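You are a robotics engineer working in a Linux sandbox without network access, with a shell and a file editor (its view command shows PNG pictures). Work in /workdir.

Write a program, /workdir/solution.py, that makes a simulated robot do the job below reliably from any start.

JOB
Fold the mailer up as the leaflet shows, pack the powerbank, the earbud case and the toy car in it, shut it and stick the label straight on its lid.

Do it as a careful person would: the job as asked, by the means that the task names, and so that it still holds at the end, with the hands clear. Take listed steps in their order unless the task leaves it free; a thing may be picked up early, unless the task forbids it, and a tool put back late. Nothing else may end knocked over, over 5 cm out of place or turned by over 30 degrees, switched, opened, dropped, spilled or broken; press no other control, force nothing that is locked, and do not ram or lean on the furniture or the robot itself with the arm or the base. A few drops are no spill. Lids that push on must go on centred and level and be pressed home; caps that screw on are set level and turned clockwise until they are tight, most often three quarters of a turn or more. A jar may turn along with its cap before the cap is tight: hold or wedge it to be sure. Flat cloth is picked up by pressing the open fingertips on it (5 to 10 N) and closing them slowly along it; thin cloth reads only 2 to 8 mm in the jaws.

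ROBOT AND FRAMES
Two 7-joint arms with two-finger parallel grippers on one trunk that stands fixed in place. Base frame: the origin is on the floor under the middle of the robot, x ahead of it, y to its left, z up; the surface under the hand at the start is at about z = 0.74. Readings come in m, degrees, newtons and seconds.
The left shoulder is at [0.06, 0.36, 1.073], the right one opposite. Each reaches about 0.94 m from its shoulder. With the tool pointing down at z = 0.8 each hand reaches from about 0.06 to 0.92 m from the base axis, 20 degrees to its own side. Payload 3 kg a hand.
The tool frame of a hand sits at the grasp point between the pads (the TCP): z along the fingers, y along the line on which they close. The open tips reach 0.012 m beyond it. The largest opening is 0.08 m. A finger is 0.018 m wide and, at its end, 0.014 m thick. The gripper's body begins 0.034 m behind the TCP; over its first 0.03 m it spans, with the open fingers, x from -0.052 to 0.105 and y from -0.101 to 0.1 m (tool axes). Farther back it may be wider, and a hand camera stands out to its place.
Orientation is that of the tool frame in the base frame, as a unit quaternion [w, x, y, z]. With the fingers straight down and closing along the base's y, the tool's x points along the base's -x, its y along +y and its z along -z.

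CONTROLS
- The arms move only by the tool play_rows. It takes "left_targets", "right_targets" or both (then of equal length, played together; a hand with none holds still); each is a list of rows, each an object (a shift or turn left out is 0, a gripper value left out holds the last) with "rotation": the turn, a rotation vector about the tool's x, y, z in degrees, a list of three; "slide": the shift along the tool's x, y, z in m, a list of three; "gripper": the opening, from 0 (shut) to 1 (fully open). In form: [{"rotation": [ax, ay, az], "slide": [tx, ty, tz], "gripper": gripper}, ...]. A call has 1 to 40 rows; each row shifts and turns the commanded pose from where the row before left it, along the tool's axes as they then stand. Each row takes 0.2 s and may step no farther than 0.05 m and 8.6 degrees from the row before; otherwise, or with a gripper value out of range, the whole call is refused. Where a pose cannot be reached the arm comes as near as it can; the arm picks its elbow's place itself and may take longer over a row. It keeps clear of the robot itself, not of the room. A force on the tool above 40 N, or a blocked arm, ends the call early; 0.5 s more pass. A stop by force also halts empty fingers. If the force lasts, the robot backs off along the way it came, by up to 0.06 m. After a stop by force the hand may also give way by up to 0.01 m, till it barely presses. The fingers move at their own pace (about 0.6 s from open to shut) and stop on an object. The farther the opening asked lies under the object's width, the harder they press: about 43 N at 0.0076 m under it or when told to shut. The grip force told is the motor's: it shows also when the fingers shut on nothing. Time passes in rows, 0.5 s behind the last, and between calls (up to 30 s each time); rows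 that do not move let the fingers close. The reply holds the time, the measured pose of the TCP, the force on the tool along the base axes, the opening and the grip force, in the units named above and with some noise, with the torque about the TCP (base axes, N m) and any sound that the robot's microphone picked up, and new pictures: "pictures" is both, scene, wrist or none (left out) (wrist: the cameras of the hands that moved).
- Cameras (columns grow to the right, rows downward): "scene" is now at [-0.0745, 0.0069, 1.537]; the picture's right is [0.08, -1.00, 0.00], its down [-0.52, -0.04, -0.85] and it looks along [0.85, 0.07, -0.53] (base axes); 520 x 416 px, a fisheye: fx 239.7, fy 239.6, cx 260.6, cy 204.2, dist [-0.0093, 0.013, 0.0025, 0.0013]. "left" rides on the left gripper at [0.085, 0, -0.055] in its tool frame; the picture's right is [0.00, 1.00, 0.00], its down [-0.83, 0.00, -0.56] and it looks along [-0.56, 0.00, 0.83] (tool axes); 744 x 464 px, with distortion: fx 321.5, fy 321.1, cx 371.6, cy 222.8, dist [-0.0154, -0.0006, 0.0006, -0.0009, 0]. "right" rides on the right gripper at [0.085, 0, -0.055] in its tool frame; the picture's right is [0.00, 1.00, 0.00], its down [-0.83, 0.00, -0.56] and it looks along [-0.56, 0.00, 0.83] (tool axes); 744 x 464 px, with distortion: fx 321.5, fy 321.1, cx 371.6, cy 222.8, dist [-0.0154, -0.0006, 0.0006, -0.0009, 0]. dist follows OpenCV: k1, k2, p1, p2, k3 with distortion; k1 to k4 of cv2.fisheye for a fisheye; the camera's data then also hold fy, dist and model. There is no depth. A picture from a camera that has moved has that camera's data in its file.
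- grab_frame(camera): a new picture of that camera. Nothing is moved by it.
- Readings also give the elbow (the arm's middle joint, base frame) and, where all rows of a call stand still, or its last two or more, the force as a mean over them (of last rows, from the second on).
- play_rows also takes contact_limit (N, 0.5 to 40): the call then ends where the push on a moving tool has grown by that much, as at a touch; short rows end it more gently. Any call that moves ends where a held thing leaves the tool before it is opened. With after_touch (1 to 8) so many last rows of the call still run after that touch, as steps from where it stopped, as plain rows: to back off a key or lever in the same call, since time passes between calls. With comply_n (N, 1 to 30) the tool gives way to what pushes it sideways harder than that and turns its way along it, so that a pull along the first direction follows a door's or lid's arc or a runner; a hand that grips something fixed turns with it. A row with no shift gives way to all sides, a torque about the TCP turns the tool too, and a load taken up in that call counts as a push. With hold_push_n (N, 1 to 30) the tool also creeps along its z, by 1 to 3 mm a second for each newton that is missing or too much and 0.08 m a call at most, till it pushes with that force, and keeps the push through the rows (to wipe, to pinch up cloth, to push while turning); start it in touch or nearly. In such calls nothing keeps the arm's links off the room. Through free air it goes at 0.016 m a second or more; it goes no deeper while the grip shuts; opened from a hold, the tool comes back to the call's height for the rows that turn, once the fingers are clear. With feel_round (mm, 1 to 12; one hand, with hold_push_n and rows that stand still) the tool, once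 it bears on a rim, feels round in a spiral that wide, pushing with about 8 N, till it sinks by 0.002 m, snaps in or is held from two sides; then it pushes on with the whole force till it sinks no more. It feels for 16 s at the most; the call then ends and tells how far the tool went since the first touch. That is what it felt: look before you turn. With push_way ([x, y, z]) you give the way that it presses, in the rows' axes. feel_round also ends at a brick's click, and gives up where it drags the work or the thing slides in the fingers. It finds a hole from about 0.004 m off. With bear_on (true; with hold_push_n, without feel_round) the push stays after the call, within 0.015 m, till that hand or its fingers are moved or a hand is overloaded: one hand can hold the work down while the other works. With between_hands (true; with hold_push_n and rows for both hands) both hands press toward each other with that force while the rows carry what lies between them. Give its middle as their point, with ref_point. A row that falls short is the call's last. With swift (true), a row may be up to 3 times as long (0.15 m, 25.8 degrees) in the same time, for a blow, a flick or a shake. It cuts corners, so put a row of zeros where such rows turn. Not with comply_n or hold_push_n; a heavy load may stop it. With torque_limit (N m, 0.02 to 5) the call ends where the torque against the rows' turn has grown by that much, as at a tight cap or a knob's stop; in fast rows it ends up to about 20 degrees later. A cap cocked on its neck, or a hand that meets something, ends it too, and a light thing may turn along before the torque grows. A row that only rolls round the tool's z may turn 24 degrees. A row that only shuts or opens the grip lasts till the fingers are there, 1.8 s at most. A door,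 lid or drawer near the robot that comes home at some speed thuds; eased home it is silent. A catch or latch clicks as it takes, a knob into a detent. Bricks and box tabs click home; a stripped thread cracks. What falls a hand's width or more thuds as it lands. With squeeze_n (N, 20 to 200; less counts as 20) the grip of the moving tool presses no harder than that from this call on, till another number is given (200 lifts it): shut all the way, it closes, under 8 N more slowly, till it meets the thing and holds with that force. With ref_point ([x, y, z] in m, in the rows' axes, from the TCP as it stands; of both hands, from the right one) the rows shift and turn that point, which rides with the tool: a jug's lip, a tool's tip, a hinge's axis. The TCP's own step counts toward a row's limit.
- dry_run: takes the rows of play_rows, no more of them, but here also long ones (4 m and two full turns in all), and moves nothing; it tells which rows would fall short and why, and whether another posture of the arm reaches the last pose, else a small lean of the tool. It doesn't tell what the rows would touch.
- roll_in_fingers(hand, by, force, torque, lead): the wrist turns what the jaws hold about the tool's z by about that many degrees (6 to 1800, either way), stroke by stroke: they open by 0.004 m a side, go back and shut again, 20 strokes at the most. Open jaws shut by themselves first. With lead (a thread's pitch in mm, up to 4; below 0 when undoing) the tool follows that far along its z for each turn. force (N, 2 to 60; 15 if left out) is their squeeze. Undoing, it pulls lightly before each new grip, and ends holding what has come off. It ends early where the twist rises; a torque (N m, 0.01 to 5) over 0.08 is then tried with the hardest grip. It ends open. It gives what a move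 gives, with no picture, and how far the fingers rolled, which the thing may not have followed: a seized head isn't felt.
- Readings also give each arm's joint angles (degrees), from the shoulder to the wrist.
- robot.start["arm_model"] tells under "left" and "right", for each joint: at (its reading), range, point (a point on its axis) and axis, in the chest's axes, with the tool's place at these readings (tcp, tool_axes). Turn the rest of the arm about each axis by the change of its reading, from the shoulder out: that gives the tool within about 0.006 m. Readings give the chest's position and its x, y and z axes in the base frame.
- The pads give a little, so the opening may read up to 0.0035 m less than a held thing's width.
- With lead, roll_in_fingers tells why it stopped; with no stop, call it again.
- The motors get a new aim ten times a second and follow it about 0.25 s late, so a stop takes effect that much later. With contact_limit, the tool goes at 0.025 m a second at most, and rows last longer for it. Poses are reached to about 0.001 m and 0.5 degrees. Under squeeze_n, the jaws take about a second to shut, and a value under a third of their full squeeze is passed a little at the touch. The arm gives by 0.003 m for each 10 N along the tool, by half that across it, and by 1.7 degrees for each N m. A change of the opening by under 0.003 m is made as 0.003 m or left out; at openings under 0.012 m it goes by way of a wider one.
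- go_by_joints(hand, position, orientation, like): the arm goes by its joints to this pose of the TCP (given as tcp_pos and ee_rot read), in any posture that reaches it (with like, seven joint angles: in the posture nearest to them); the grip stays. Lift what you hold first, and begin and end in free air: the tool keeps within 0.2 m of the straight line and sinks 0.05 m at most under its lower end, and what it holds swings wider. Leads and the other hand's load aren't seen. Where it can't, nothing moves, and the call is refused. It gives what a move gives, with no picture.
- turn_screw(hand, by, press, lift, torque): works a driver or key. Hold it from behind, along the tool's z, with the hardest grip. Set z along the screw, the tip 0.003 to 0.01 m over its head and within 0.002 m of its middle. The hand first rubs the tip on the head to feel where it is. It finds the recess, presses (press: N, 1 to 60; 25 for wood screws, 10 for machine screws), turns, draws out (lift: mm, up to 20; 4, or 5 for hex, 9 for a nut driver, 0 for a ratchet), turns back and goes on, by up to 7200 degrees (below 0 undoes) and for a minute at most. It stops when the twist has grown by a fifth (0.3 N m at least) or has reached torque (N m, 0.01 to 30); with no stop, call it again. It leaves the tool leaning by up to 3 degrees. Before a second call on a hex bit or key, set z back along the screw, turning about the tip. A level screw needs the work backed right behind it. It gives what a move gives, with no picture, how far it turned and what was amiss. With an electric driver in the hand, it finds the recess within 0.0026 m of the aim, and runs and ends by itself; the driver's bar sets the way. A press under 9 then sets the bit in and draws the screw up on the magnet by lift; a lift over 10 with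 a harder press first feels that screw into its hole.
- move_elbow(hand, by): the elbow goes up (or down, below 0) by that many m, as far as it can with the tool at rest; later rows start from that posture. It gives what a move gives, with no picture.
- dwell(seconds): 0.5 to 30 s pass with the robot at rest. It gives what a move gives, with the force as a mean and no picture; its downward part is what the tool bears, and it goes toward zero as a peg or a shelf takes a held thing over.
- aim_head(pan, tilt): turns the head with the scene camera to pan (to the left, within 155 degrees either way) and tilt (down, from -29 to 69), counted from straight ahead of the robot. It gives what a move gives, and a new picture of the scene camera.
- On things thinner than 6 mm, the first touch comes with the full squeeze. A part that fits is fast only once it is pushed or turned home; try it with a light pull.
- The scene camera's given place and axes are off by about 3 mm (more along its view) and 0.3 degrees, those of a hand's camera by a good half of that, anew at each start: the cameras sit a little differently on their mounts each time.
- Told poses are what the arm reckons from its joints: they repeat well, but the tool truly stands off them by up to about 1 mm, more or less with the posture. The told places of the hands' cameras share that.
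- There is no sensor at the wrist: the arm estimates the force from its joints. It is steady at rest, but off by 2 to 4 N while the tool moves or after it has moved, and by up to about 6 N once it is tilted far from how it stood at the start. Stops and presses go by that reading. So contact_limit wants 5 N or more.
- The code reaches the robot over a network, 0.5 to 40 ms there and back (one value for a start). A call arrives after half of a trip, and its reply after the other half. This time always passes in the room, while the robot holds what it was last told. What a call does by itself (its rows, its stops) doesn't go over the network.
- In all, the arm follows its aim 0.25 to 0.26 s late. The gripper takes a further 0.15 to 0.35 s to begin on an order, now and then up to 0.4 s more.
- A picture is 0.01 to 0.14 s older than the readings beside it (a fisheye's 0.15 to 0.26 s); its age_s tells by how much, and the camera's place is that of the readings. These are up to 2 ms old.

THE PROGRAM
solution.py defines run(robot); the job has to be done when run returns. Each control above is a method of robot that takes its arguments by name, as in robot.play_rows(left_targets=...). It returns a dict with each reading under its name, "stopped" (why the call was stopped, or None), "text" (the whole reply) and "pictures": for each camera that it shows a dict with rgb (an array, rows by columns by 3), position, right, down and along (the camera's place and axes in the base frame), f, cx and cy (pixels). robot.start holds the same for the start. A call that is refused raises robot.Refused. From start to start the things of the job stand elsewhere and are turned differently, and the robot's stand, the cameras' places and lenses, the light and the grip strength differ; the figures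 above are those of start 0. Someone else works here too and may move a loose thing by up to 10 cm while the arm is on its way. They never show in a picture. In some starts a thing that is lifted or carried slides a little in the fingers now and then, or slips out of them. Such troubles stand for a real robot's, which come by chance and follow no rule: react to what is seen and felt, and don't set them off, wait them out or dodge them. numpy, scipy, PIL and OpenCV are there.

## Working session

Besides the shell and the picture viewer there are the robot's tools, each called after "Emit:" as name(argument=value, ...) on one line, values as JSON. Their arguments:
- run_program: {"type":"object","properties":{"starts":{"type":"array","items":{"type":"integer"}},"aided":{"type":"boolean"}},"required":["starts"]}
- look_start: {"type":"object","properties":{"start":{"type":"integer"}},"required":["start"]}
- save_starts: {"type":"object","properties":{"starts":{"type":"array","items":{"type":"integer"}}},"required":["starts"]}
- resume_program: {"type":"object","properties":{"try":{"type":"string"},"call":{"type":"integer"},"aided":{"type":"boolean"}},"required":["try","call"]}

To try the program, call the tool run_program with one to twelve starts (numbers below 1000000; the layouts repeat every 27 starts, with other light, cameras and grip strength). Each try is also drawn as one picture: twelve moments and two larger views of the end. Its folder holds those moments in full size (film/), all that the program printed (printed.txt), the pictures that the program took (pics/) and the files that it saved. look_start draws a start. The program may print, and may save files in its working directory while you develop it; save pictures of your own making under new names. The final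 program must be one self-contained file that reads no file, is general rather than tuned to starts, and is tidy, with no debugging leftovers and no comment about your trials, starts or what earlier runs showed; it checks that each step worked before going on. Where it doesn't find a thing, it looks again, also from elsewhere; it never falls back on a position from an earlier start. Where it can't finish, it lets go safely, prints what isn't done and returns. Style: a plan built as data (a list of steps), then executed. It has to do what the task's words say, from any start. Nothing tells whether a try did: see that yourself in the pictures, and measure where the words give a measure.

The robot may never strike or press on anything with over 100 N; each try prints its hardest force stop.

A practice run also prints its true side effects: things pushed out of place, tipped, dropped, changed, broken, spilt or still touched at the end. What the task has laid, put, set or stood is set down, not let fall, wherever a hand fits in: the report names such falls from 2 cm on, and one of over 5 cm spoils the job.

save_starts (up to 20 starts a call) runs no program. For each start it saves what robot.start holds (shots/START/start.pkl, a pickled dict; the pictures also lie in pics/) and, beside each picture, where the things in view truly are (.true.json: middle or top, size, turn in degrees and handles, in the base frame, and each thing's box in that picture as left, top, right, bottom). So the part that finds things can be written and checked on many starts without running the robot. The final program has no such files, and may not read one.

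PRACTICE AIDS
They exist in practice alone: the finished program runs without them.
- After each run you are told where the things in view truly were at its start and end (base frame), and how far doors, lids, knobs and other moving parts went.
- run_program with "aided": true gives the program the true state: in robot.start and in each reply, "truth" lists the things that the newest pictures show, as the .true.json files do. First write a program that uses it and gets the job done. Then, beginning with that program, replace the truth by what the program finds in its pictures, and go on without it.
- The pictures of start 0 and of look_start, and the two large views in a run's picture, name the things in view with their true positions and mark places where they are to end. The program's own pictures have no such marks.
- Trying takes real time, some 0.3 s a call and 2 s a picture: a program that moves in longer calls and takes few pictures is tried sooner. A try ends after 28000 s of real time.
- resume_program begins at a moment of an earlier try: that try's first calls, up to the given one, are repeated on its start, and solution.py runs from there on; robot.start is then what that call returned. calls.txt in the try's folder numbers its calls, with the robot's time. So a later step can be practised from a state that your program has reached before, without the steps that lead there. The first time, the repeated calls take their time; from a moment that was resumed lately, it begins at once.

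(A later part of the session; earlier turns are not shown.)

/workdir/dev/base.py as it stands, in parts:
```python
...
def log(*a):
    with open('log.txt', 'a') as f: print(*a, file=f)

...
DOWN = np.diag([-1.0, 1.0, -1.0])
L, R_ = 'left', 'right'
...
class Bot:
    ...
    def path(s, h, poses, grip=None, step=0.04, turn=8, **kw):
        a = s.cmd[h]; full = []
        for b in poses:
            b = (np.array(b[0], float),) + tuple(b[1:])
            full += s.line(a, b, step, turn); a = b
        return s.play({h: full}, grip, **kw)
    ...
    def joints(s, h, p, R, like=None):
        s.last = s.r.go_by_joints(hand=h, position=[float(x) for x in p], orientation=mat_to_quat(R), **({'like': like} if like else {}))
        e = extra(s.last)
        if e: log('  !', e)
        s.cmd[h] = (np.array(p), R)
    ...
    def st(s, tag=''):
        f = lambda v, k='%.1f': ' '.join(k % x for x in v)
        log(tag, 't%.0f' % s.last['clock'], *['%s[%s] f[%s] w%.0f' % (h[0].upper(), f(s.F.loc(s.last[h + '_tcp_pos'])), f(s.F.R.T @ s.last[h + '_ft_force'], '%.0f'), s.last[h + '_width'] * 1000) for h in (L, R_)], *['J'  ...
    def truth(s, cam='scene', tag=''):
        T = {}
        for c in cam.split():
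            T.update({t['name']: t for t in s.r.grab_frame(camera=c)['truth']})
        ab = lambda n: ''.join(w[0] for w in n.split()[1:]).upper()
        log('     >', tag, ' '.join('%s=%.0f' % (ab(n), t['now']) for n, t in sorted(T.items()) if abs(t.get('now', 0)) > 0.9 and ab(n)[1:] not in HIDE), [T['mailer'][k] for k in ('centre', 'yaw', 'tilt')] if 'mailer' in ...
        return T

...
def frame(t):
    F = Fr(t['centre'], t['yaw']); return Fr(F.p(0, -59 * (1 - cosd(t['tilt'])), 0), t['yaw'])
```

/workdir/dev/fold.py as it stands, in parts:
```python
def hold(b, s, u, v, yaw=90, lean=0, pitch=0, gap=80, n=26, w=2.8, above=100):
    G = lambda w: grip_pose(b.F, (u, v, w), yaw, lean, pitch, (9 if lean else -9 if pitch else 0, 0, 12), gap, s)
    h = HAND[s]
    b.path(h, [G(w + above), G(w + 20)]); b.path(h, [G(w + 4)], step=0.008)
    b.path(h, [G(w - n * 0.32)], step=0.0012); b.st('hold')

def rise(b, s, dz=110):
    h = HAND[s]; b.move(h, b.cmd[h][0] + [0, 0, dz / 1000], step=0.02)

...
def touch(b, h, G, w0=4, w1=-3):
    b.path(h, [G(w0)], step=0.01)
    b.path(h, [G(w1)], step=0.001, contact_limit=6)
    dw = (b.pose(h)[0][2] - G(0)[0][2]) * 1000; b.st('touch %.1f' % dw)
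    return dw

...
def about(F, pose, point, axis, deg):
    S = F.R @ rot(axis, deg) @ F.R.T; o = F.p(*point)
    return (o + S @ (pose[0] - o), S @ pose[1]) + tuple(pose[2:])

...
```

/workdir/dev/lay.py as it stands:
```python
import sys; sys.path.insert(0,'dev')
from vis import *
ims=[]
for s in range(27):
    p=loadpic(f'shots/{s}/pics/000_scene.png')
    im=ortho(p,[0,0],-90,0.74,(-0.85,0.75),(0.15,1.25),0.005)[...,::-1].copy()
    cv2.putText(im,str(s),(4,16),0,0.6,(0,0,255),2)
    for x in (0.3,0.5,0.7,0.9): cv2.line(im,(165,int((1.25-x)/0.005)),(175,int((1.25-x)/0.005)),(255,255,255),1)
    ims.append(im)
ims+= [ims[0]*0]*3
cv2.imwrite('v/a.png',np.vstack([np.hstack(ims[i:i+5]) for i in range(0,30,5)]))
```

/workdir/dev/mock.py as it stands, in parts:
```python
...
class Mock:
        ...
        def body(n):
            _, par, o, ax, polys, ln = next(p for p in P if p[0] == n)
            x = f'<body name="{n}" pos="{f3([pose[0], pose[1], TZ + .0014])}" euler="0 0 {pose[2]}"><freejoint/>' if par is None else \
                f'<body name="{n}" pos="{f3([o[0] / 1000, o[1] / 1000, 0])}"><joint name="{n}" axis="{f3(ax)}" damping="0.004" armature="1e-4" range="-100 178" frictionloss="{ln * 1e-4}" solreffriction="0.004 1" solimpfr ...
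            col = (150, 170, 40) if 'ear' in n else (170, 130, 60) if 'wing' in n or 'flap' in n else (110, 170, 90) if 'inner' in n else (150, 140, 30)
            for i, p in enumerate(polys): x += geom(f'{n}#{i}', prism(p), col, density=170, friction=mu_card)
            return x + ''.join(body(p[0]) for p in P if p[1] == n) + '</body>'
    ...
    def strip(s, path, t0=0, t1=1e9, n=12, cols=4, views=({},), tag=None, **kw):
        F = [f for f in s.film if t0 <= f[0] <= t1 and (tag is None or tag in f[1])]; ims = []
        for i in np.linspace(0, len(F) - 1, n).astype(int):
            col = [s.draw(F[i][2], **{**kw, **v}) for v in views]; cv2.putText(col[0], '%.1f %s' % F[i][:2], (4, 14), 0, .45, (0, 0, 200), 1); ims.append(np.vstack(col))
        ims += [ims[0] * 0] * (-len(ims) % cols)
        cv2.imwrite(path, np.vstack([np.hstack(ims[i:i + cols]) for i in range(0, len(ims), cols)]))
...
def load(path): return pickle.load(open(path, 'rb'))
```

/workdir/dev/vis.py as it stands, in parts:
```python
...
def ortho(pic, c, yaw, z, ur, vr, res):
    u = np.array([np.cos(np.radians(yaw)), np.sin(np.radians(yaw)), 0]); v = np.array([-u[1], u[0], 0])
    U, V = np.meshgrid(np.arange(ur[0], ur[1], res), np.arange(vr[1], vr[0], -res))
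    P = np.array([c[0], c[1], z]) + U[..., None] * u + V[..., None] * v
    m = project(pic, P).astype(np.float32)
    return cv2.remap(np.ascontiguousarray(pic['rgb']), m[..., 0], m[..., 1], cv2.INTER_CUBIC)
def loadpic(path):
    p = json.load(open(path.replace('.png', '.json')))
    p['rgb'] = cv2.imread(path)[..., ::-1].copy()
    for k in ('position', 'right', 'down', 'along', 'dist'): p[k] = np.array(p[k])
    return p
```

View /workdir/v/a.png

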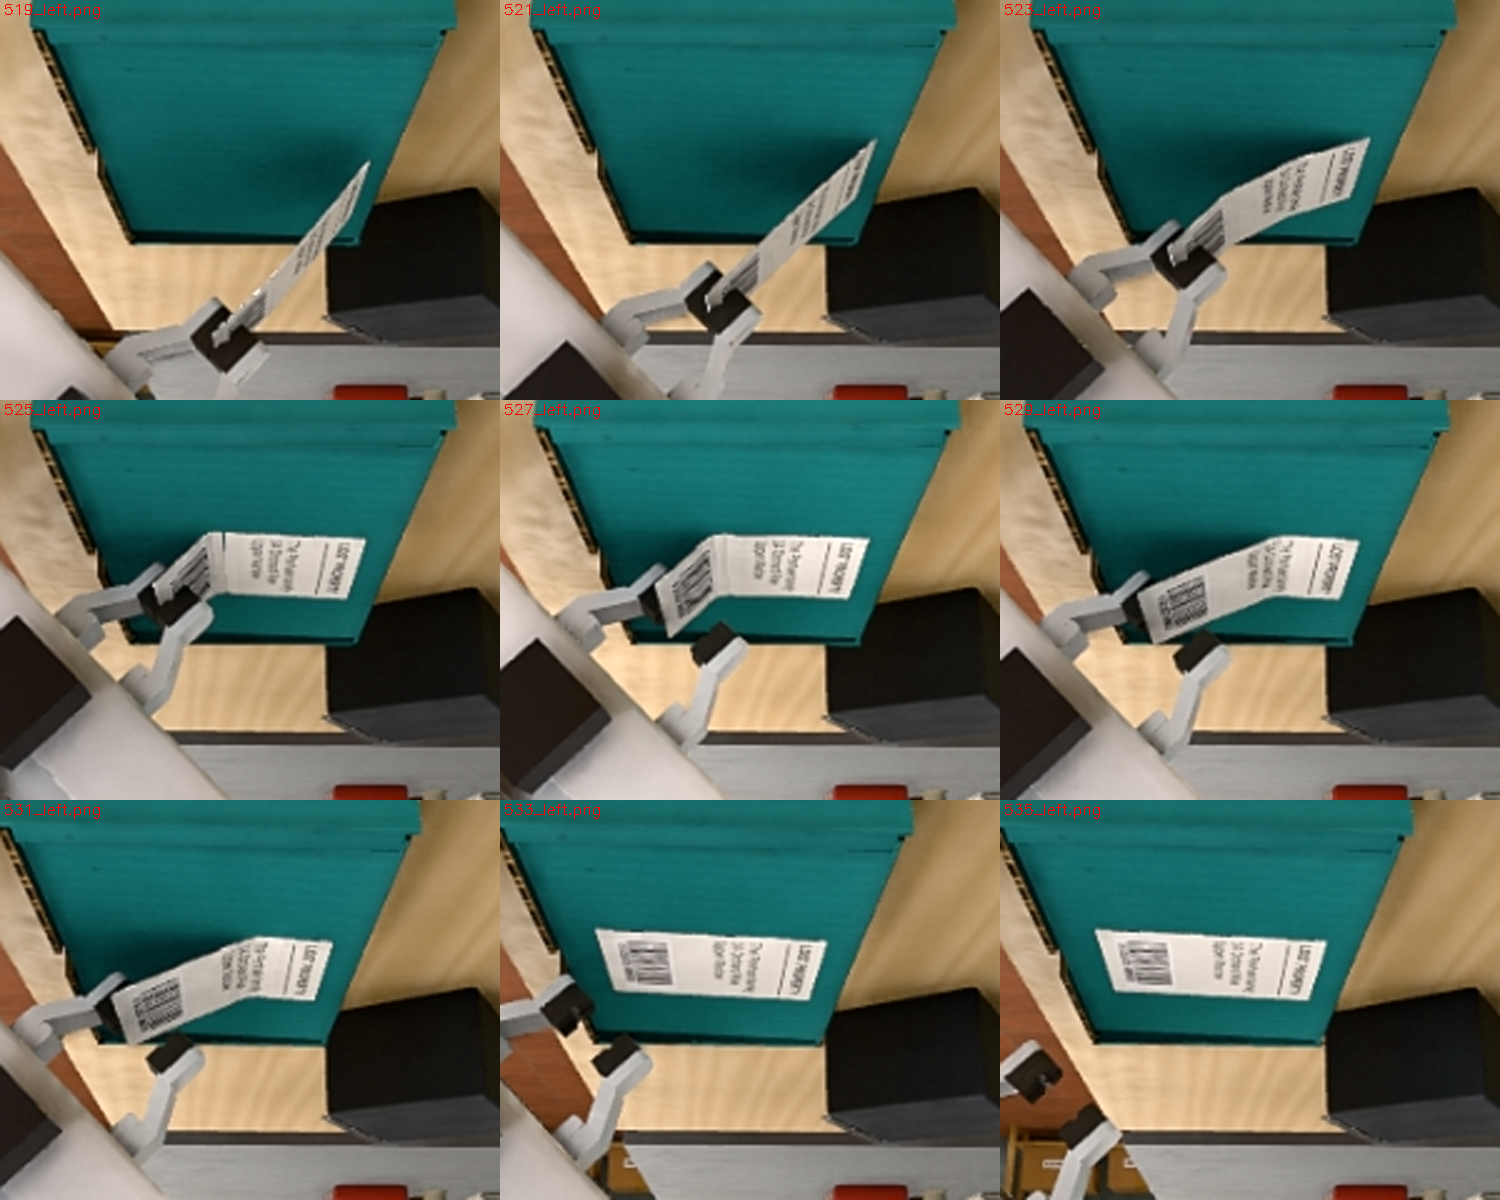

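```bash
cd /workdir
cat > dev/lay3.py <<'E'
import sys,glob; sys.path.insert(0,'dev')
from vis import *
LAY={}
for s in range(27):
    T={}
    for f in glob.glob(f'shots/{s}/pics/*.true.json'):
        for t in json.load(open(f))['things']: T[t['name']]=t
    p=loadpic(f'shots/{s}/pics/000_scene.png')
    im=ortho(p,[0,0],-90,0.74,(-0.4,0.4),(0.2,0.55),0.002).astype(float)
    g=np.median(np.log(im[...,1]+1),axis=1); d=g[:-3]-g[3:]; e=0.55-(np.argmax(d)+1.5)*0.002
    g=lambda n: (*T[n]['centre'][:2],T[n]['yaw']) if n in T else None
    LAY[s]=dict(edge=round(e,3),blank=g('mailer'),feeder=g('label feeder'),label=g('label'),bank=g('powerbank'),case=g('earbud case'),car=g('toy car'))
    print(s,*LAY[s].values())
pickle.dump(LAY,open('dev/lay.pkl','wb'))
E
python3 dev/lay3.py; python3 dev/lay.py
```

```text
0 0.363 (0.527, 0.054, -97.0) (0.619, -0.271, -106.0) (0.581, -0.261, -106.0) (0.527, 0.433, -22.0) (0.737, 0.475, -149.0) (0.771, 0.349, 1.0)
1 0.315 (0.504, 0.02, -100.0) None (0.468, -0.353, -94.0) (0.705, 0.308, 150.0) (0.401, 0.384, 15.0) (0.436, 0.502, -36.0)
2 0.417 (0.576, -0.048, -89.0) (0.752, -0.387, -96.0) (0.713, -0.383, -96.0) (0.841, 0.239, 125.0) (0.83, 0.375, -156.0) (0.583, 0.295, 51.0)
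3 0.367 (0.621, -0.031, -46.0) (0.658, -0.377, -60.0) (0.624, -0.397, -60.0) (0.613, 0.23, 44.0) (0.485, 0.273, -154.0) (0.556, 0.36, -48.0)
4 0.309 (0.497, -0.129, -80.0) (0.705, -0.461, -115.0) (0.669, -0.444, -115.0) (0.629, 0.243, 89.0) (0.396, 0.241, -134.0) (0.634, 0.126, 126.0)
5 0.365 (0.626, -0.144, 2.0) (0.753, -0.39, -118.0) (0.717, -0.372, -118.0) (0.525, 0.354, -167.0) (0.466, 0.149, 104.0) (0.702, 0.3, -39.0)
6 0.271 (0.398, 0.025, -104.0) (0.635, -0.211, -106.0) (0.597, -0.2, -106.0) (0.587, 0.256, -151.0) (0.635, 0.358, 3.0) (0.448, 0.348, -25.0)
7 0.415 (0.67, -0.081, 112.0) None (0.68, -0.468, -95.0) (0.511, 0.078, -90.0) (0.702, 0.206, 154.0) (0.67, 0.305, -178.0)
8 0.273 (0.499, -0.023, 45.0) None (0.56, -0.4, -96.0) (0.471, 0.338, -29.0) (0.431, 0.415, -174.0) (0.652, 0.292, -107.0)
9 0.407 (0.609, 0.038, 22.0) None (0.793, -0.343, -72.0) (0.587, 0.467, 35.0) (0.777, 0.246, 129.0) (0.695, 0.341, 115.0)
10 0.359 (0.504, 0.121, -104.0) None (0.698, -0.248, -114.0) (0.598, 0.392, -81.0) (0.735, 0.274, 173.0) (0.436, 0.345, -172.0)
11 0.361 (0.513, -0.135, -108.0) None (0.711, -0.378, -97.0) (0.64, 0.17, -104.0) (0.723, 0.086, 174.0) (0.48, 0.304, -92.0)
12 0.361 (0.566, 0.11, -120.0) None (0.72, -0.298, -58.0) (0.67, 0.43, 80.0) (0.593, 0.4, 70.0) (0.744, 0.388, 107.0)
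13 0.261 (0.369, -0.09, -94.0) (0.646, -0.386, -122.0) (0.612, -0.365, -122.0) (0.446, 0.317, 5.0) (0.542, 0.144, 127.0) (0.335, 0.209, -81.0)
14 0.407 (0.555, -0.126, -93.0) None (0.721, -0.424, -85.0) (0.656, 0.181, 166.0) (0.546, 0.195, -164.0) (0.781, 0.211, -21.0)
15 0.267 (0.479, -0.049, -102.0) (0.613, -0.376, -81.0) (0.573, -0.382, -81.0) (0.394, 0.412, 177.0) (0.407, 0.277, 147.0) (0.523, 0.359, -167.0)
16 0.323 (0.605, 0.038, 176.0) None (0.571, -0.41, -90.0) (0.61, 0.286, 92.0) (0.542, 0.381, -152.0) (0.741, 0.271, -144.0)
17 0.367 (0.547, 0.103, -93.0) None (0.685, -0.296, -111.0) (0.774, 0.409, 143.0) (0.535, 0.465, 170.0) (0.615, 0.373, -25.0)
18 0.369 (0.597, -0.03, 87.0) None (0.731, -0.358, -96.0) (0.745, 0.251, -137.0) (0.457, 0.289, 106.0) (0.499, 0.191, 60.0)
19 0.459 (0.572, -0.004, -86.0) None (0.737, -0.409, -51.0) (0.679, 0.257, 172.0) (0.557, 0.29, 6.0) (0.818, 0.319, -8.0)
20 0.411 (0.537, 0.037, -107.0) None (0.638, -0.33, -77.0) (0.528, 0.305, -19.0) (0.523, 0.415, -133.0) (0.69, 0.308, 146.0)
21 0.321 (0.516, -0.044, -103.0) None (0.696, -0.432, -56.0) (0.708, 0.167, 153.0) (0.394, 0.207, -119.0) (0.567, 0.254, -64.0)
22 0.265 (0.574, -0.141, -164.0) (0.46, -0.483, -127.0) (0.428, -0.459, -127.0) (0.397, 0.311, -108.0) (0.495, 0.086, 82.0) (0.715, 0.08, -25.0)
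23 0.365 (0.577, -0.032, -118.0) (0.772, -0.331, -68.0) (0.735, -0.345, -68.0) (0.597, 0.397, -155.0) (0.462, 0.164, 172.0) (0.62, 0.248, 64.0)
24 0.315 (0.599, -0.005, 129.0) (0.562, -0.321, -99.0) (0.523, -0.315, -99.0) (0.618, 0.283, -26.0) (0.42, 0.232, 158.0) (0.5, 0.404, -122.0)
25 0.321 (0.426, 0.036, -91.0) (0.604, -0.24, -58.0) (0.57, -0.261, -58.0) (0.518, 0.45, 143.0) (0.543, 0.284, 46.0) (0.377, 0.463, 3.0)
26 0.269 (0.612, 0.125, -34.0) (0.575, -0.234, -111.0) (0.537, -0.22, -111.0) (0.374, 0.275, 65.0) (0.441, 0.397, 175.0) (0.596, 0.441, 82.0)
```

View /workdir/v/a.png

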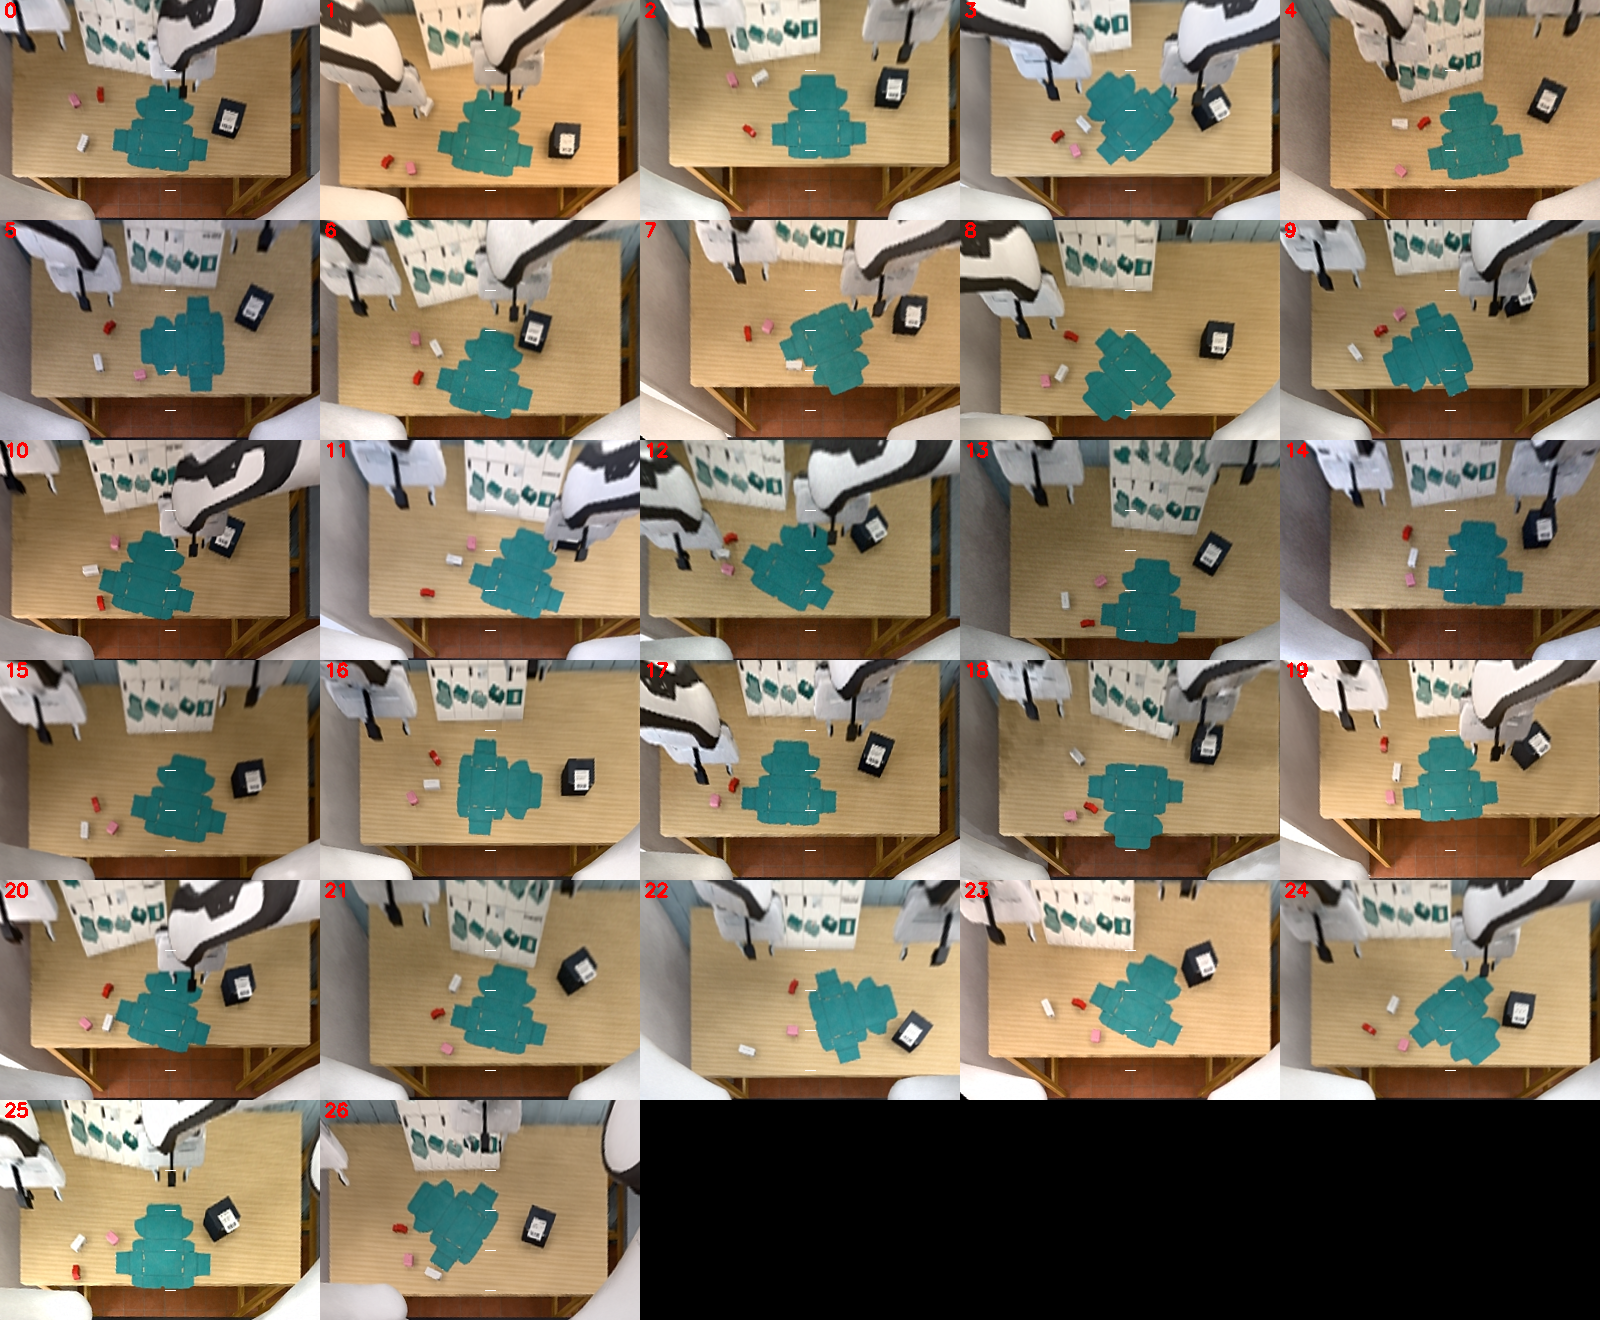

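```bash
cd /workdir && grep -h -o '"name": "mailer", "centre": \[[^]]*\]' shots/*/pics/000_scene.true.json | awk -F, '{print $NF}' | sort | uniq -c; python3 - <<'E'
import json,glob,pickle,numpy as np
zs=set()
for s in range(27):
    for f in glob.glob(f'/workdir/shots/{s}/pics/*.true.json'):
        for t in json.load(open(f))['things']:
            if 'size' in t: zs.add((t['name'],t['centre'][2] if 'centre' in t else None,tuple(t['size'])))
    S=pickle.load(open(f'/workdir/shots/{s}/start.pkl','rb'))
    print(s,np.round(S['left_tcp_pos'],2),np.round(S['right_tcp_pos'],2),np.round(S['left_ee_rot'],1),np.round(S['left_joint angles']),np.round(S['right_joint angles']),S['chest position'])
print(zs)
E
cat >> dev/fold.py <<'E'

def dragtest(b):
    b.joints(L, [.45, .42, 1.02], DOWN, [0, -15, 0, 130, 0, 65, 0])
    for (u, v, yaw, turn) in ((0, 0, 0, 24), (135, 0, 90, -24), (0, 90, 0, 24), (0, 180, 0, -24)):
        F = b.F = frame(b.truth('scene')['mailer'])
        hold(b, 1, u, v, yaw, n=14, above=60); g = b.cmd[R_]
        b.path(R_, [about(F, g, (0, 35, 0), Z, x) for x in np.linspace(0, turn, 9)]); b.st(); b.path(R_, [(b.cmd[R_][0] + Z * .008, b.cmd[R_][1])], step=.003); rise(b, 1, 50)
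        log('want', about(F, (F.o, F.R), (0, 35, 0), Z, turn)[0].round(3), np.degrees(np.arctan2(F.R[1, 0], F.R[0, 0])) + turn)
    b.truth('scene')
E
dev/mk dragtest
```

```text
     27  0.741]
0 [0.58 0.38 1.07] [ 0.55 -0.03  0.99] [0. 0. 1. 0.] [ -2.  -4.  -0. 123.   0.  60.  -2.] [ 29.  12.   5. 116.  -1.  52.  35.] [-0.0001, 0.0, 1.0728]
1 [0.43 0.29 0.99] [ 0.48 -0.06  0.99] [0. 0. 1. 0.] [  6. -24.   5. 157.   3.  47.   9.] [ 31.   0.   4. 130.   0.  49.  35.] [-0.0001, 0.0, 1.073]
2 [0.6  0.27 1.04] [ 0.56 -0.25  1.05] [0. 0. 1. 0.] [  6.   2.   3. 121.  -0.  57.   9.] [  7.  -5.   5. 128.   0.  57.  12.] [-0.0002, 0.0, 1.0731]
3 [0.48 0.21 1.03] [ 0.48 -0.18  1.02] [0. 0. 1. 0.] [ 10. -14.   9. 141.   3.  53.  17.] [ 16. -12.   7. 141.   2.  51.  21.] [-0.0001, 0.0002, 1.0728]
4 [0.58 0.16 1.  ] [ 0.6  -0.31  1.07] [0. 0. 1. 0.] [ 18.   6.   3. 123.  -0.  51.  22.] [  4.  -1.   1. 120.   0.  61.   6.] [0.0001, 0.0001, 1.0731]
5 [0.55 0.25 0.99] [ 0.61 -0.23  1.07] [0. 0. 1. 0.] [  6.  -2.   7. 134.   0.  48.  13.] [  8.   2.   5. 116.  -0.  61.  13.] [0.0001, -0.0001, 1.0731]
6 [0.49 0.35 1.01] [ 0.48 -0.08  1.01] [0. 0. 1. 0.] [  2. -16.   0. 145.   0.  50.   2.] [ 30.  -2.   4. 132.   0.  51.  34.] [-0.0, 0.0001, 1.073]
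7 [0.57 0.18 1.04] [ 0.49 -0.2   1.02] [0. 0. 1. 0.] [ 15.   1.   5. 122.  -0.  57.  20.] [ 14. -11.   7. 138.   2.  52.  19.] [0.0, 0.0001, 1.0731]
8 [0.43 0.29 1.03] [ 0.67 -0.13  1.06] [ 0. -0.  1.  0.] [  5. -28.   5. 154.   3.  55.   8.] [16. 19.  5. 96. -2. 66. 22.] [-0.0001, -0.0002, 1.0731]
9 [0.58 0.35 1.02] [ 0.52 -0.13  1.  ] [0. 0. 1. 0.] [  2.  -1.  -0. 128.  -0.  53.   2.] [ 22.  -0.   4. 130.   0.  50.  26.] [-0.0002, -0.0001, 1.0728]
10 [0.57 0.4  1.07] [ 0.48 -0.06  0.99] [ 0.  0.  1. -0.] [ -6.  -6.   2. 126.   0.  60.  -5.] [ 31.   0.   4. 131.  -0.  49.  35.] [0.0001, 0.0, 1.0728]
11 [0.51 0.21 1.08] [ 0.45 -0.27  1.  ] [0. 0. 1. 0.] [ 11. -12.   7. 132.   2.  61.  18.] [  6. -21.   7. 151.   3.  50.  10.] [0.0001, -0.0001, 1.073]
12 [0.43 0.37 1.  ] [ 0.48 -0.06  1.02] [-0. -0.  1.  0.] [ -5. -27.   4. 157.   2.  50.  -3.] [ 32.  -1.   4. 128.   0.  54.  36.] [0.0, 0.0001, 1.0731]
13 [0.54 0.22 1.07] [ 0.62 -0.31  1.05] [0. 0. 1. 0.] [  9.  -8.   7. 129.   1.  60.  15.] [  6.   4.   0. 117.   0.  59.   6.] [-0.0002, -0.0001, 1.0729]
14 [0.64 0.28 0.98] [ 0.53 -0.25  1.04] [0. 0. 1. 0.] [  6.  12.   2. 118.  -0.  50.   8.] [  8. -10.   6. 134.   1.  55.  13.] [-0.0001, -0.0, 1.0731]
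15 [0.51 0.34 1.04] [ 0.6  -0.2   1.05] [0. 0. 1. 0.] [  1. -14.   1. 139.   0.  55.   2.] [ 12.   3.   5. 118.  -0.  60.  17.] [-0.0001, 0.0, 1.0729]
16 [0.51 0.3  1.05] [ 0.64 -0.1   1.07] [0. 0. 1. 0.] [  3. -14.   4. 138.   1.  56.   6.] [19. 16.  6. 98. -2. 66. 25.] [0.0002, 0.0001, 1.073]
17 [0.44 0.32 0.99] [ 0.54 -0.11  1.02] [0. 0. 1. 0.] [  2. -23.   5. 155.   2.  48.   4.] [ 24.   1.   4. 124.  -0.  54.  28.] [-0.0001, -0.0, 1.073]
18 [0.6  0.26 1.03] [ 0.55 -0.21  1.02] [0. 0. 1. 0.] [  7.   2.   4. 122.  -0.  56.  11.] [ 13.  -1.   4. 129.   0.  52.  17.] [-0.0001, 0.0001, 1.073]
19 [0.56 0.27 1.03] [ 0.5  -0.14  1.01] [ 0. -0.  1.  0.] [  4.  -4.   6. 130.   0.  54.  10.] [ 22.  -5.   5. 134.   0.  50.  27.] [-0.0001, 0.0, 1.0732]
20 [0.53 0.39 1.07] [ 0.48 -0.06  1.  ] [0. 0. 1. 0.] [ -3. -12.  -1. 132.  -0.  60.  -4.] [ 31.  -0.   4. 130.   0.  50.  35.] [-0.0, -0.0, 1.0731]
21 [0.56 0.22 1.07] [ 0.64 -0.19  1.07] [ 0.  0.  1. -0.] [ 10.  -5.   5. 124.   1.  61.  15.] [ 12.   9.   4. 107.  -1.  64.  17.] [0.0001, 0.0003, 1.073]
22 [0.61 0.18 0.98] [ 0.47 -0.32  1.07] [0. 0. 1. 0.] [ 12.  11.   6. 119.  -2.  50.  19.] [  0. -23.   5. 142.   2.  61.   4.] [-0.0, 0.0, 1.0729]
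23 [0.55 0.33 1.05] [ 0.64 -0.15  1.07] [0. 0. 1. 0.] [ -0.  -8.   4. 131.   1.  57.   3.] [ 16.  12.   4. 103.  -1.  65.  21.] [-0.0001, 0.0001, 1.073]
24 [0.51 0.34 1.05] [ 0.54 -0.1   0.98] [0. 0. 1. 0.] [  1. -14.   1. 138.   0.  56.   2.] [ 23.   6.   5. 124.  -1.  50.  29.] [-0.0002, -0.0, 1.0731]
25 [0.47 0.41 1.01] [ 0.57 -0.    0.98] [0. 0. 1. 0.] [-10. -19.   2. 148.   1.  51.  -8.] [ 31.  18.   4. 108.  -2.  54.  36.] [0.0001, 0.0001, 1.0732]
26 [0.47 0.48 1.05] [0.62 0.   1.02] [0. 0. 1. 0.] [-18. -19.   2. 143.   1.  56. -16.] [29. 23.  4. 95. -2. 62. 34.] [0.0002, -0.0001, 1.0729]
{('mailer', 0.741, (0.206, 0.118, 0.003)), ('earbud case', 0.751, (0.058, 0.044, 0.023)), ('powerbank', 0.75, (0.078, 0.036, 0.021)), ('leaflet', 0.873, (0.42, 0.193, 0.265)), ('mailer inside', None, (0.162, 0.091)), ('label feeder', 0.777, (0.12, 0.118, 0.075)), ('toy car', 0.752, (0.07, 0.03, 0.024)), ('label', 0.815, (0.062, 0.086, 0.0))}
```

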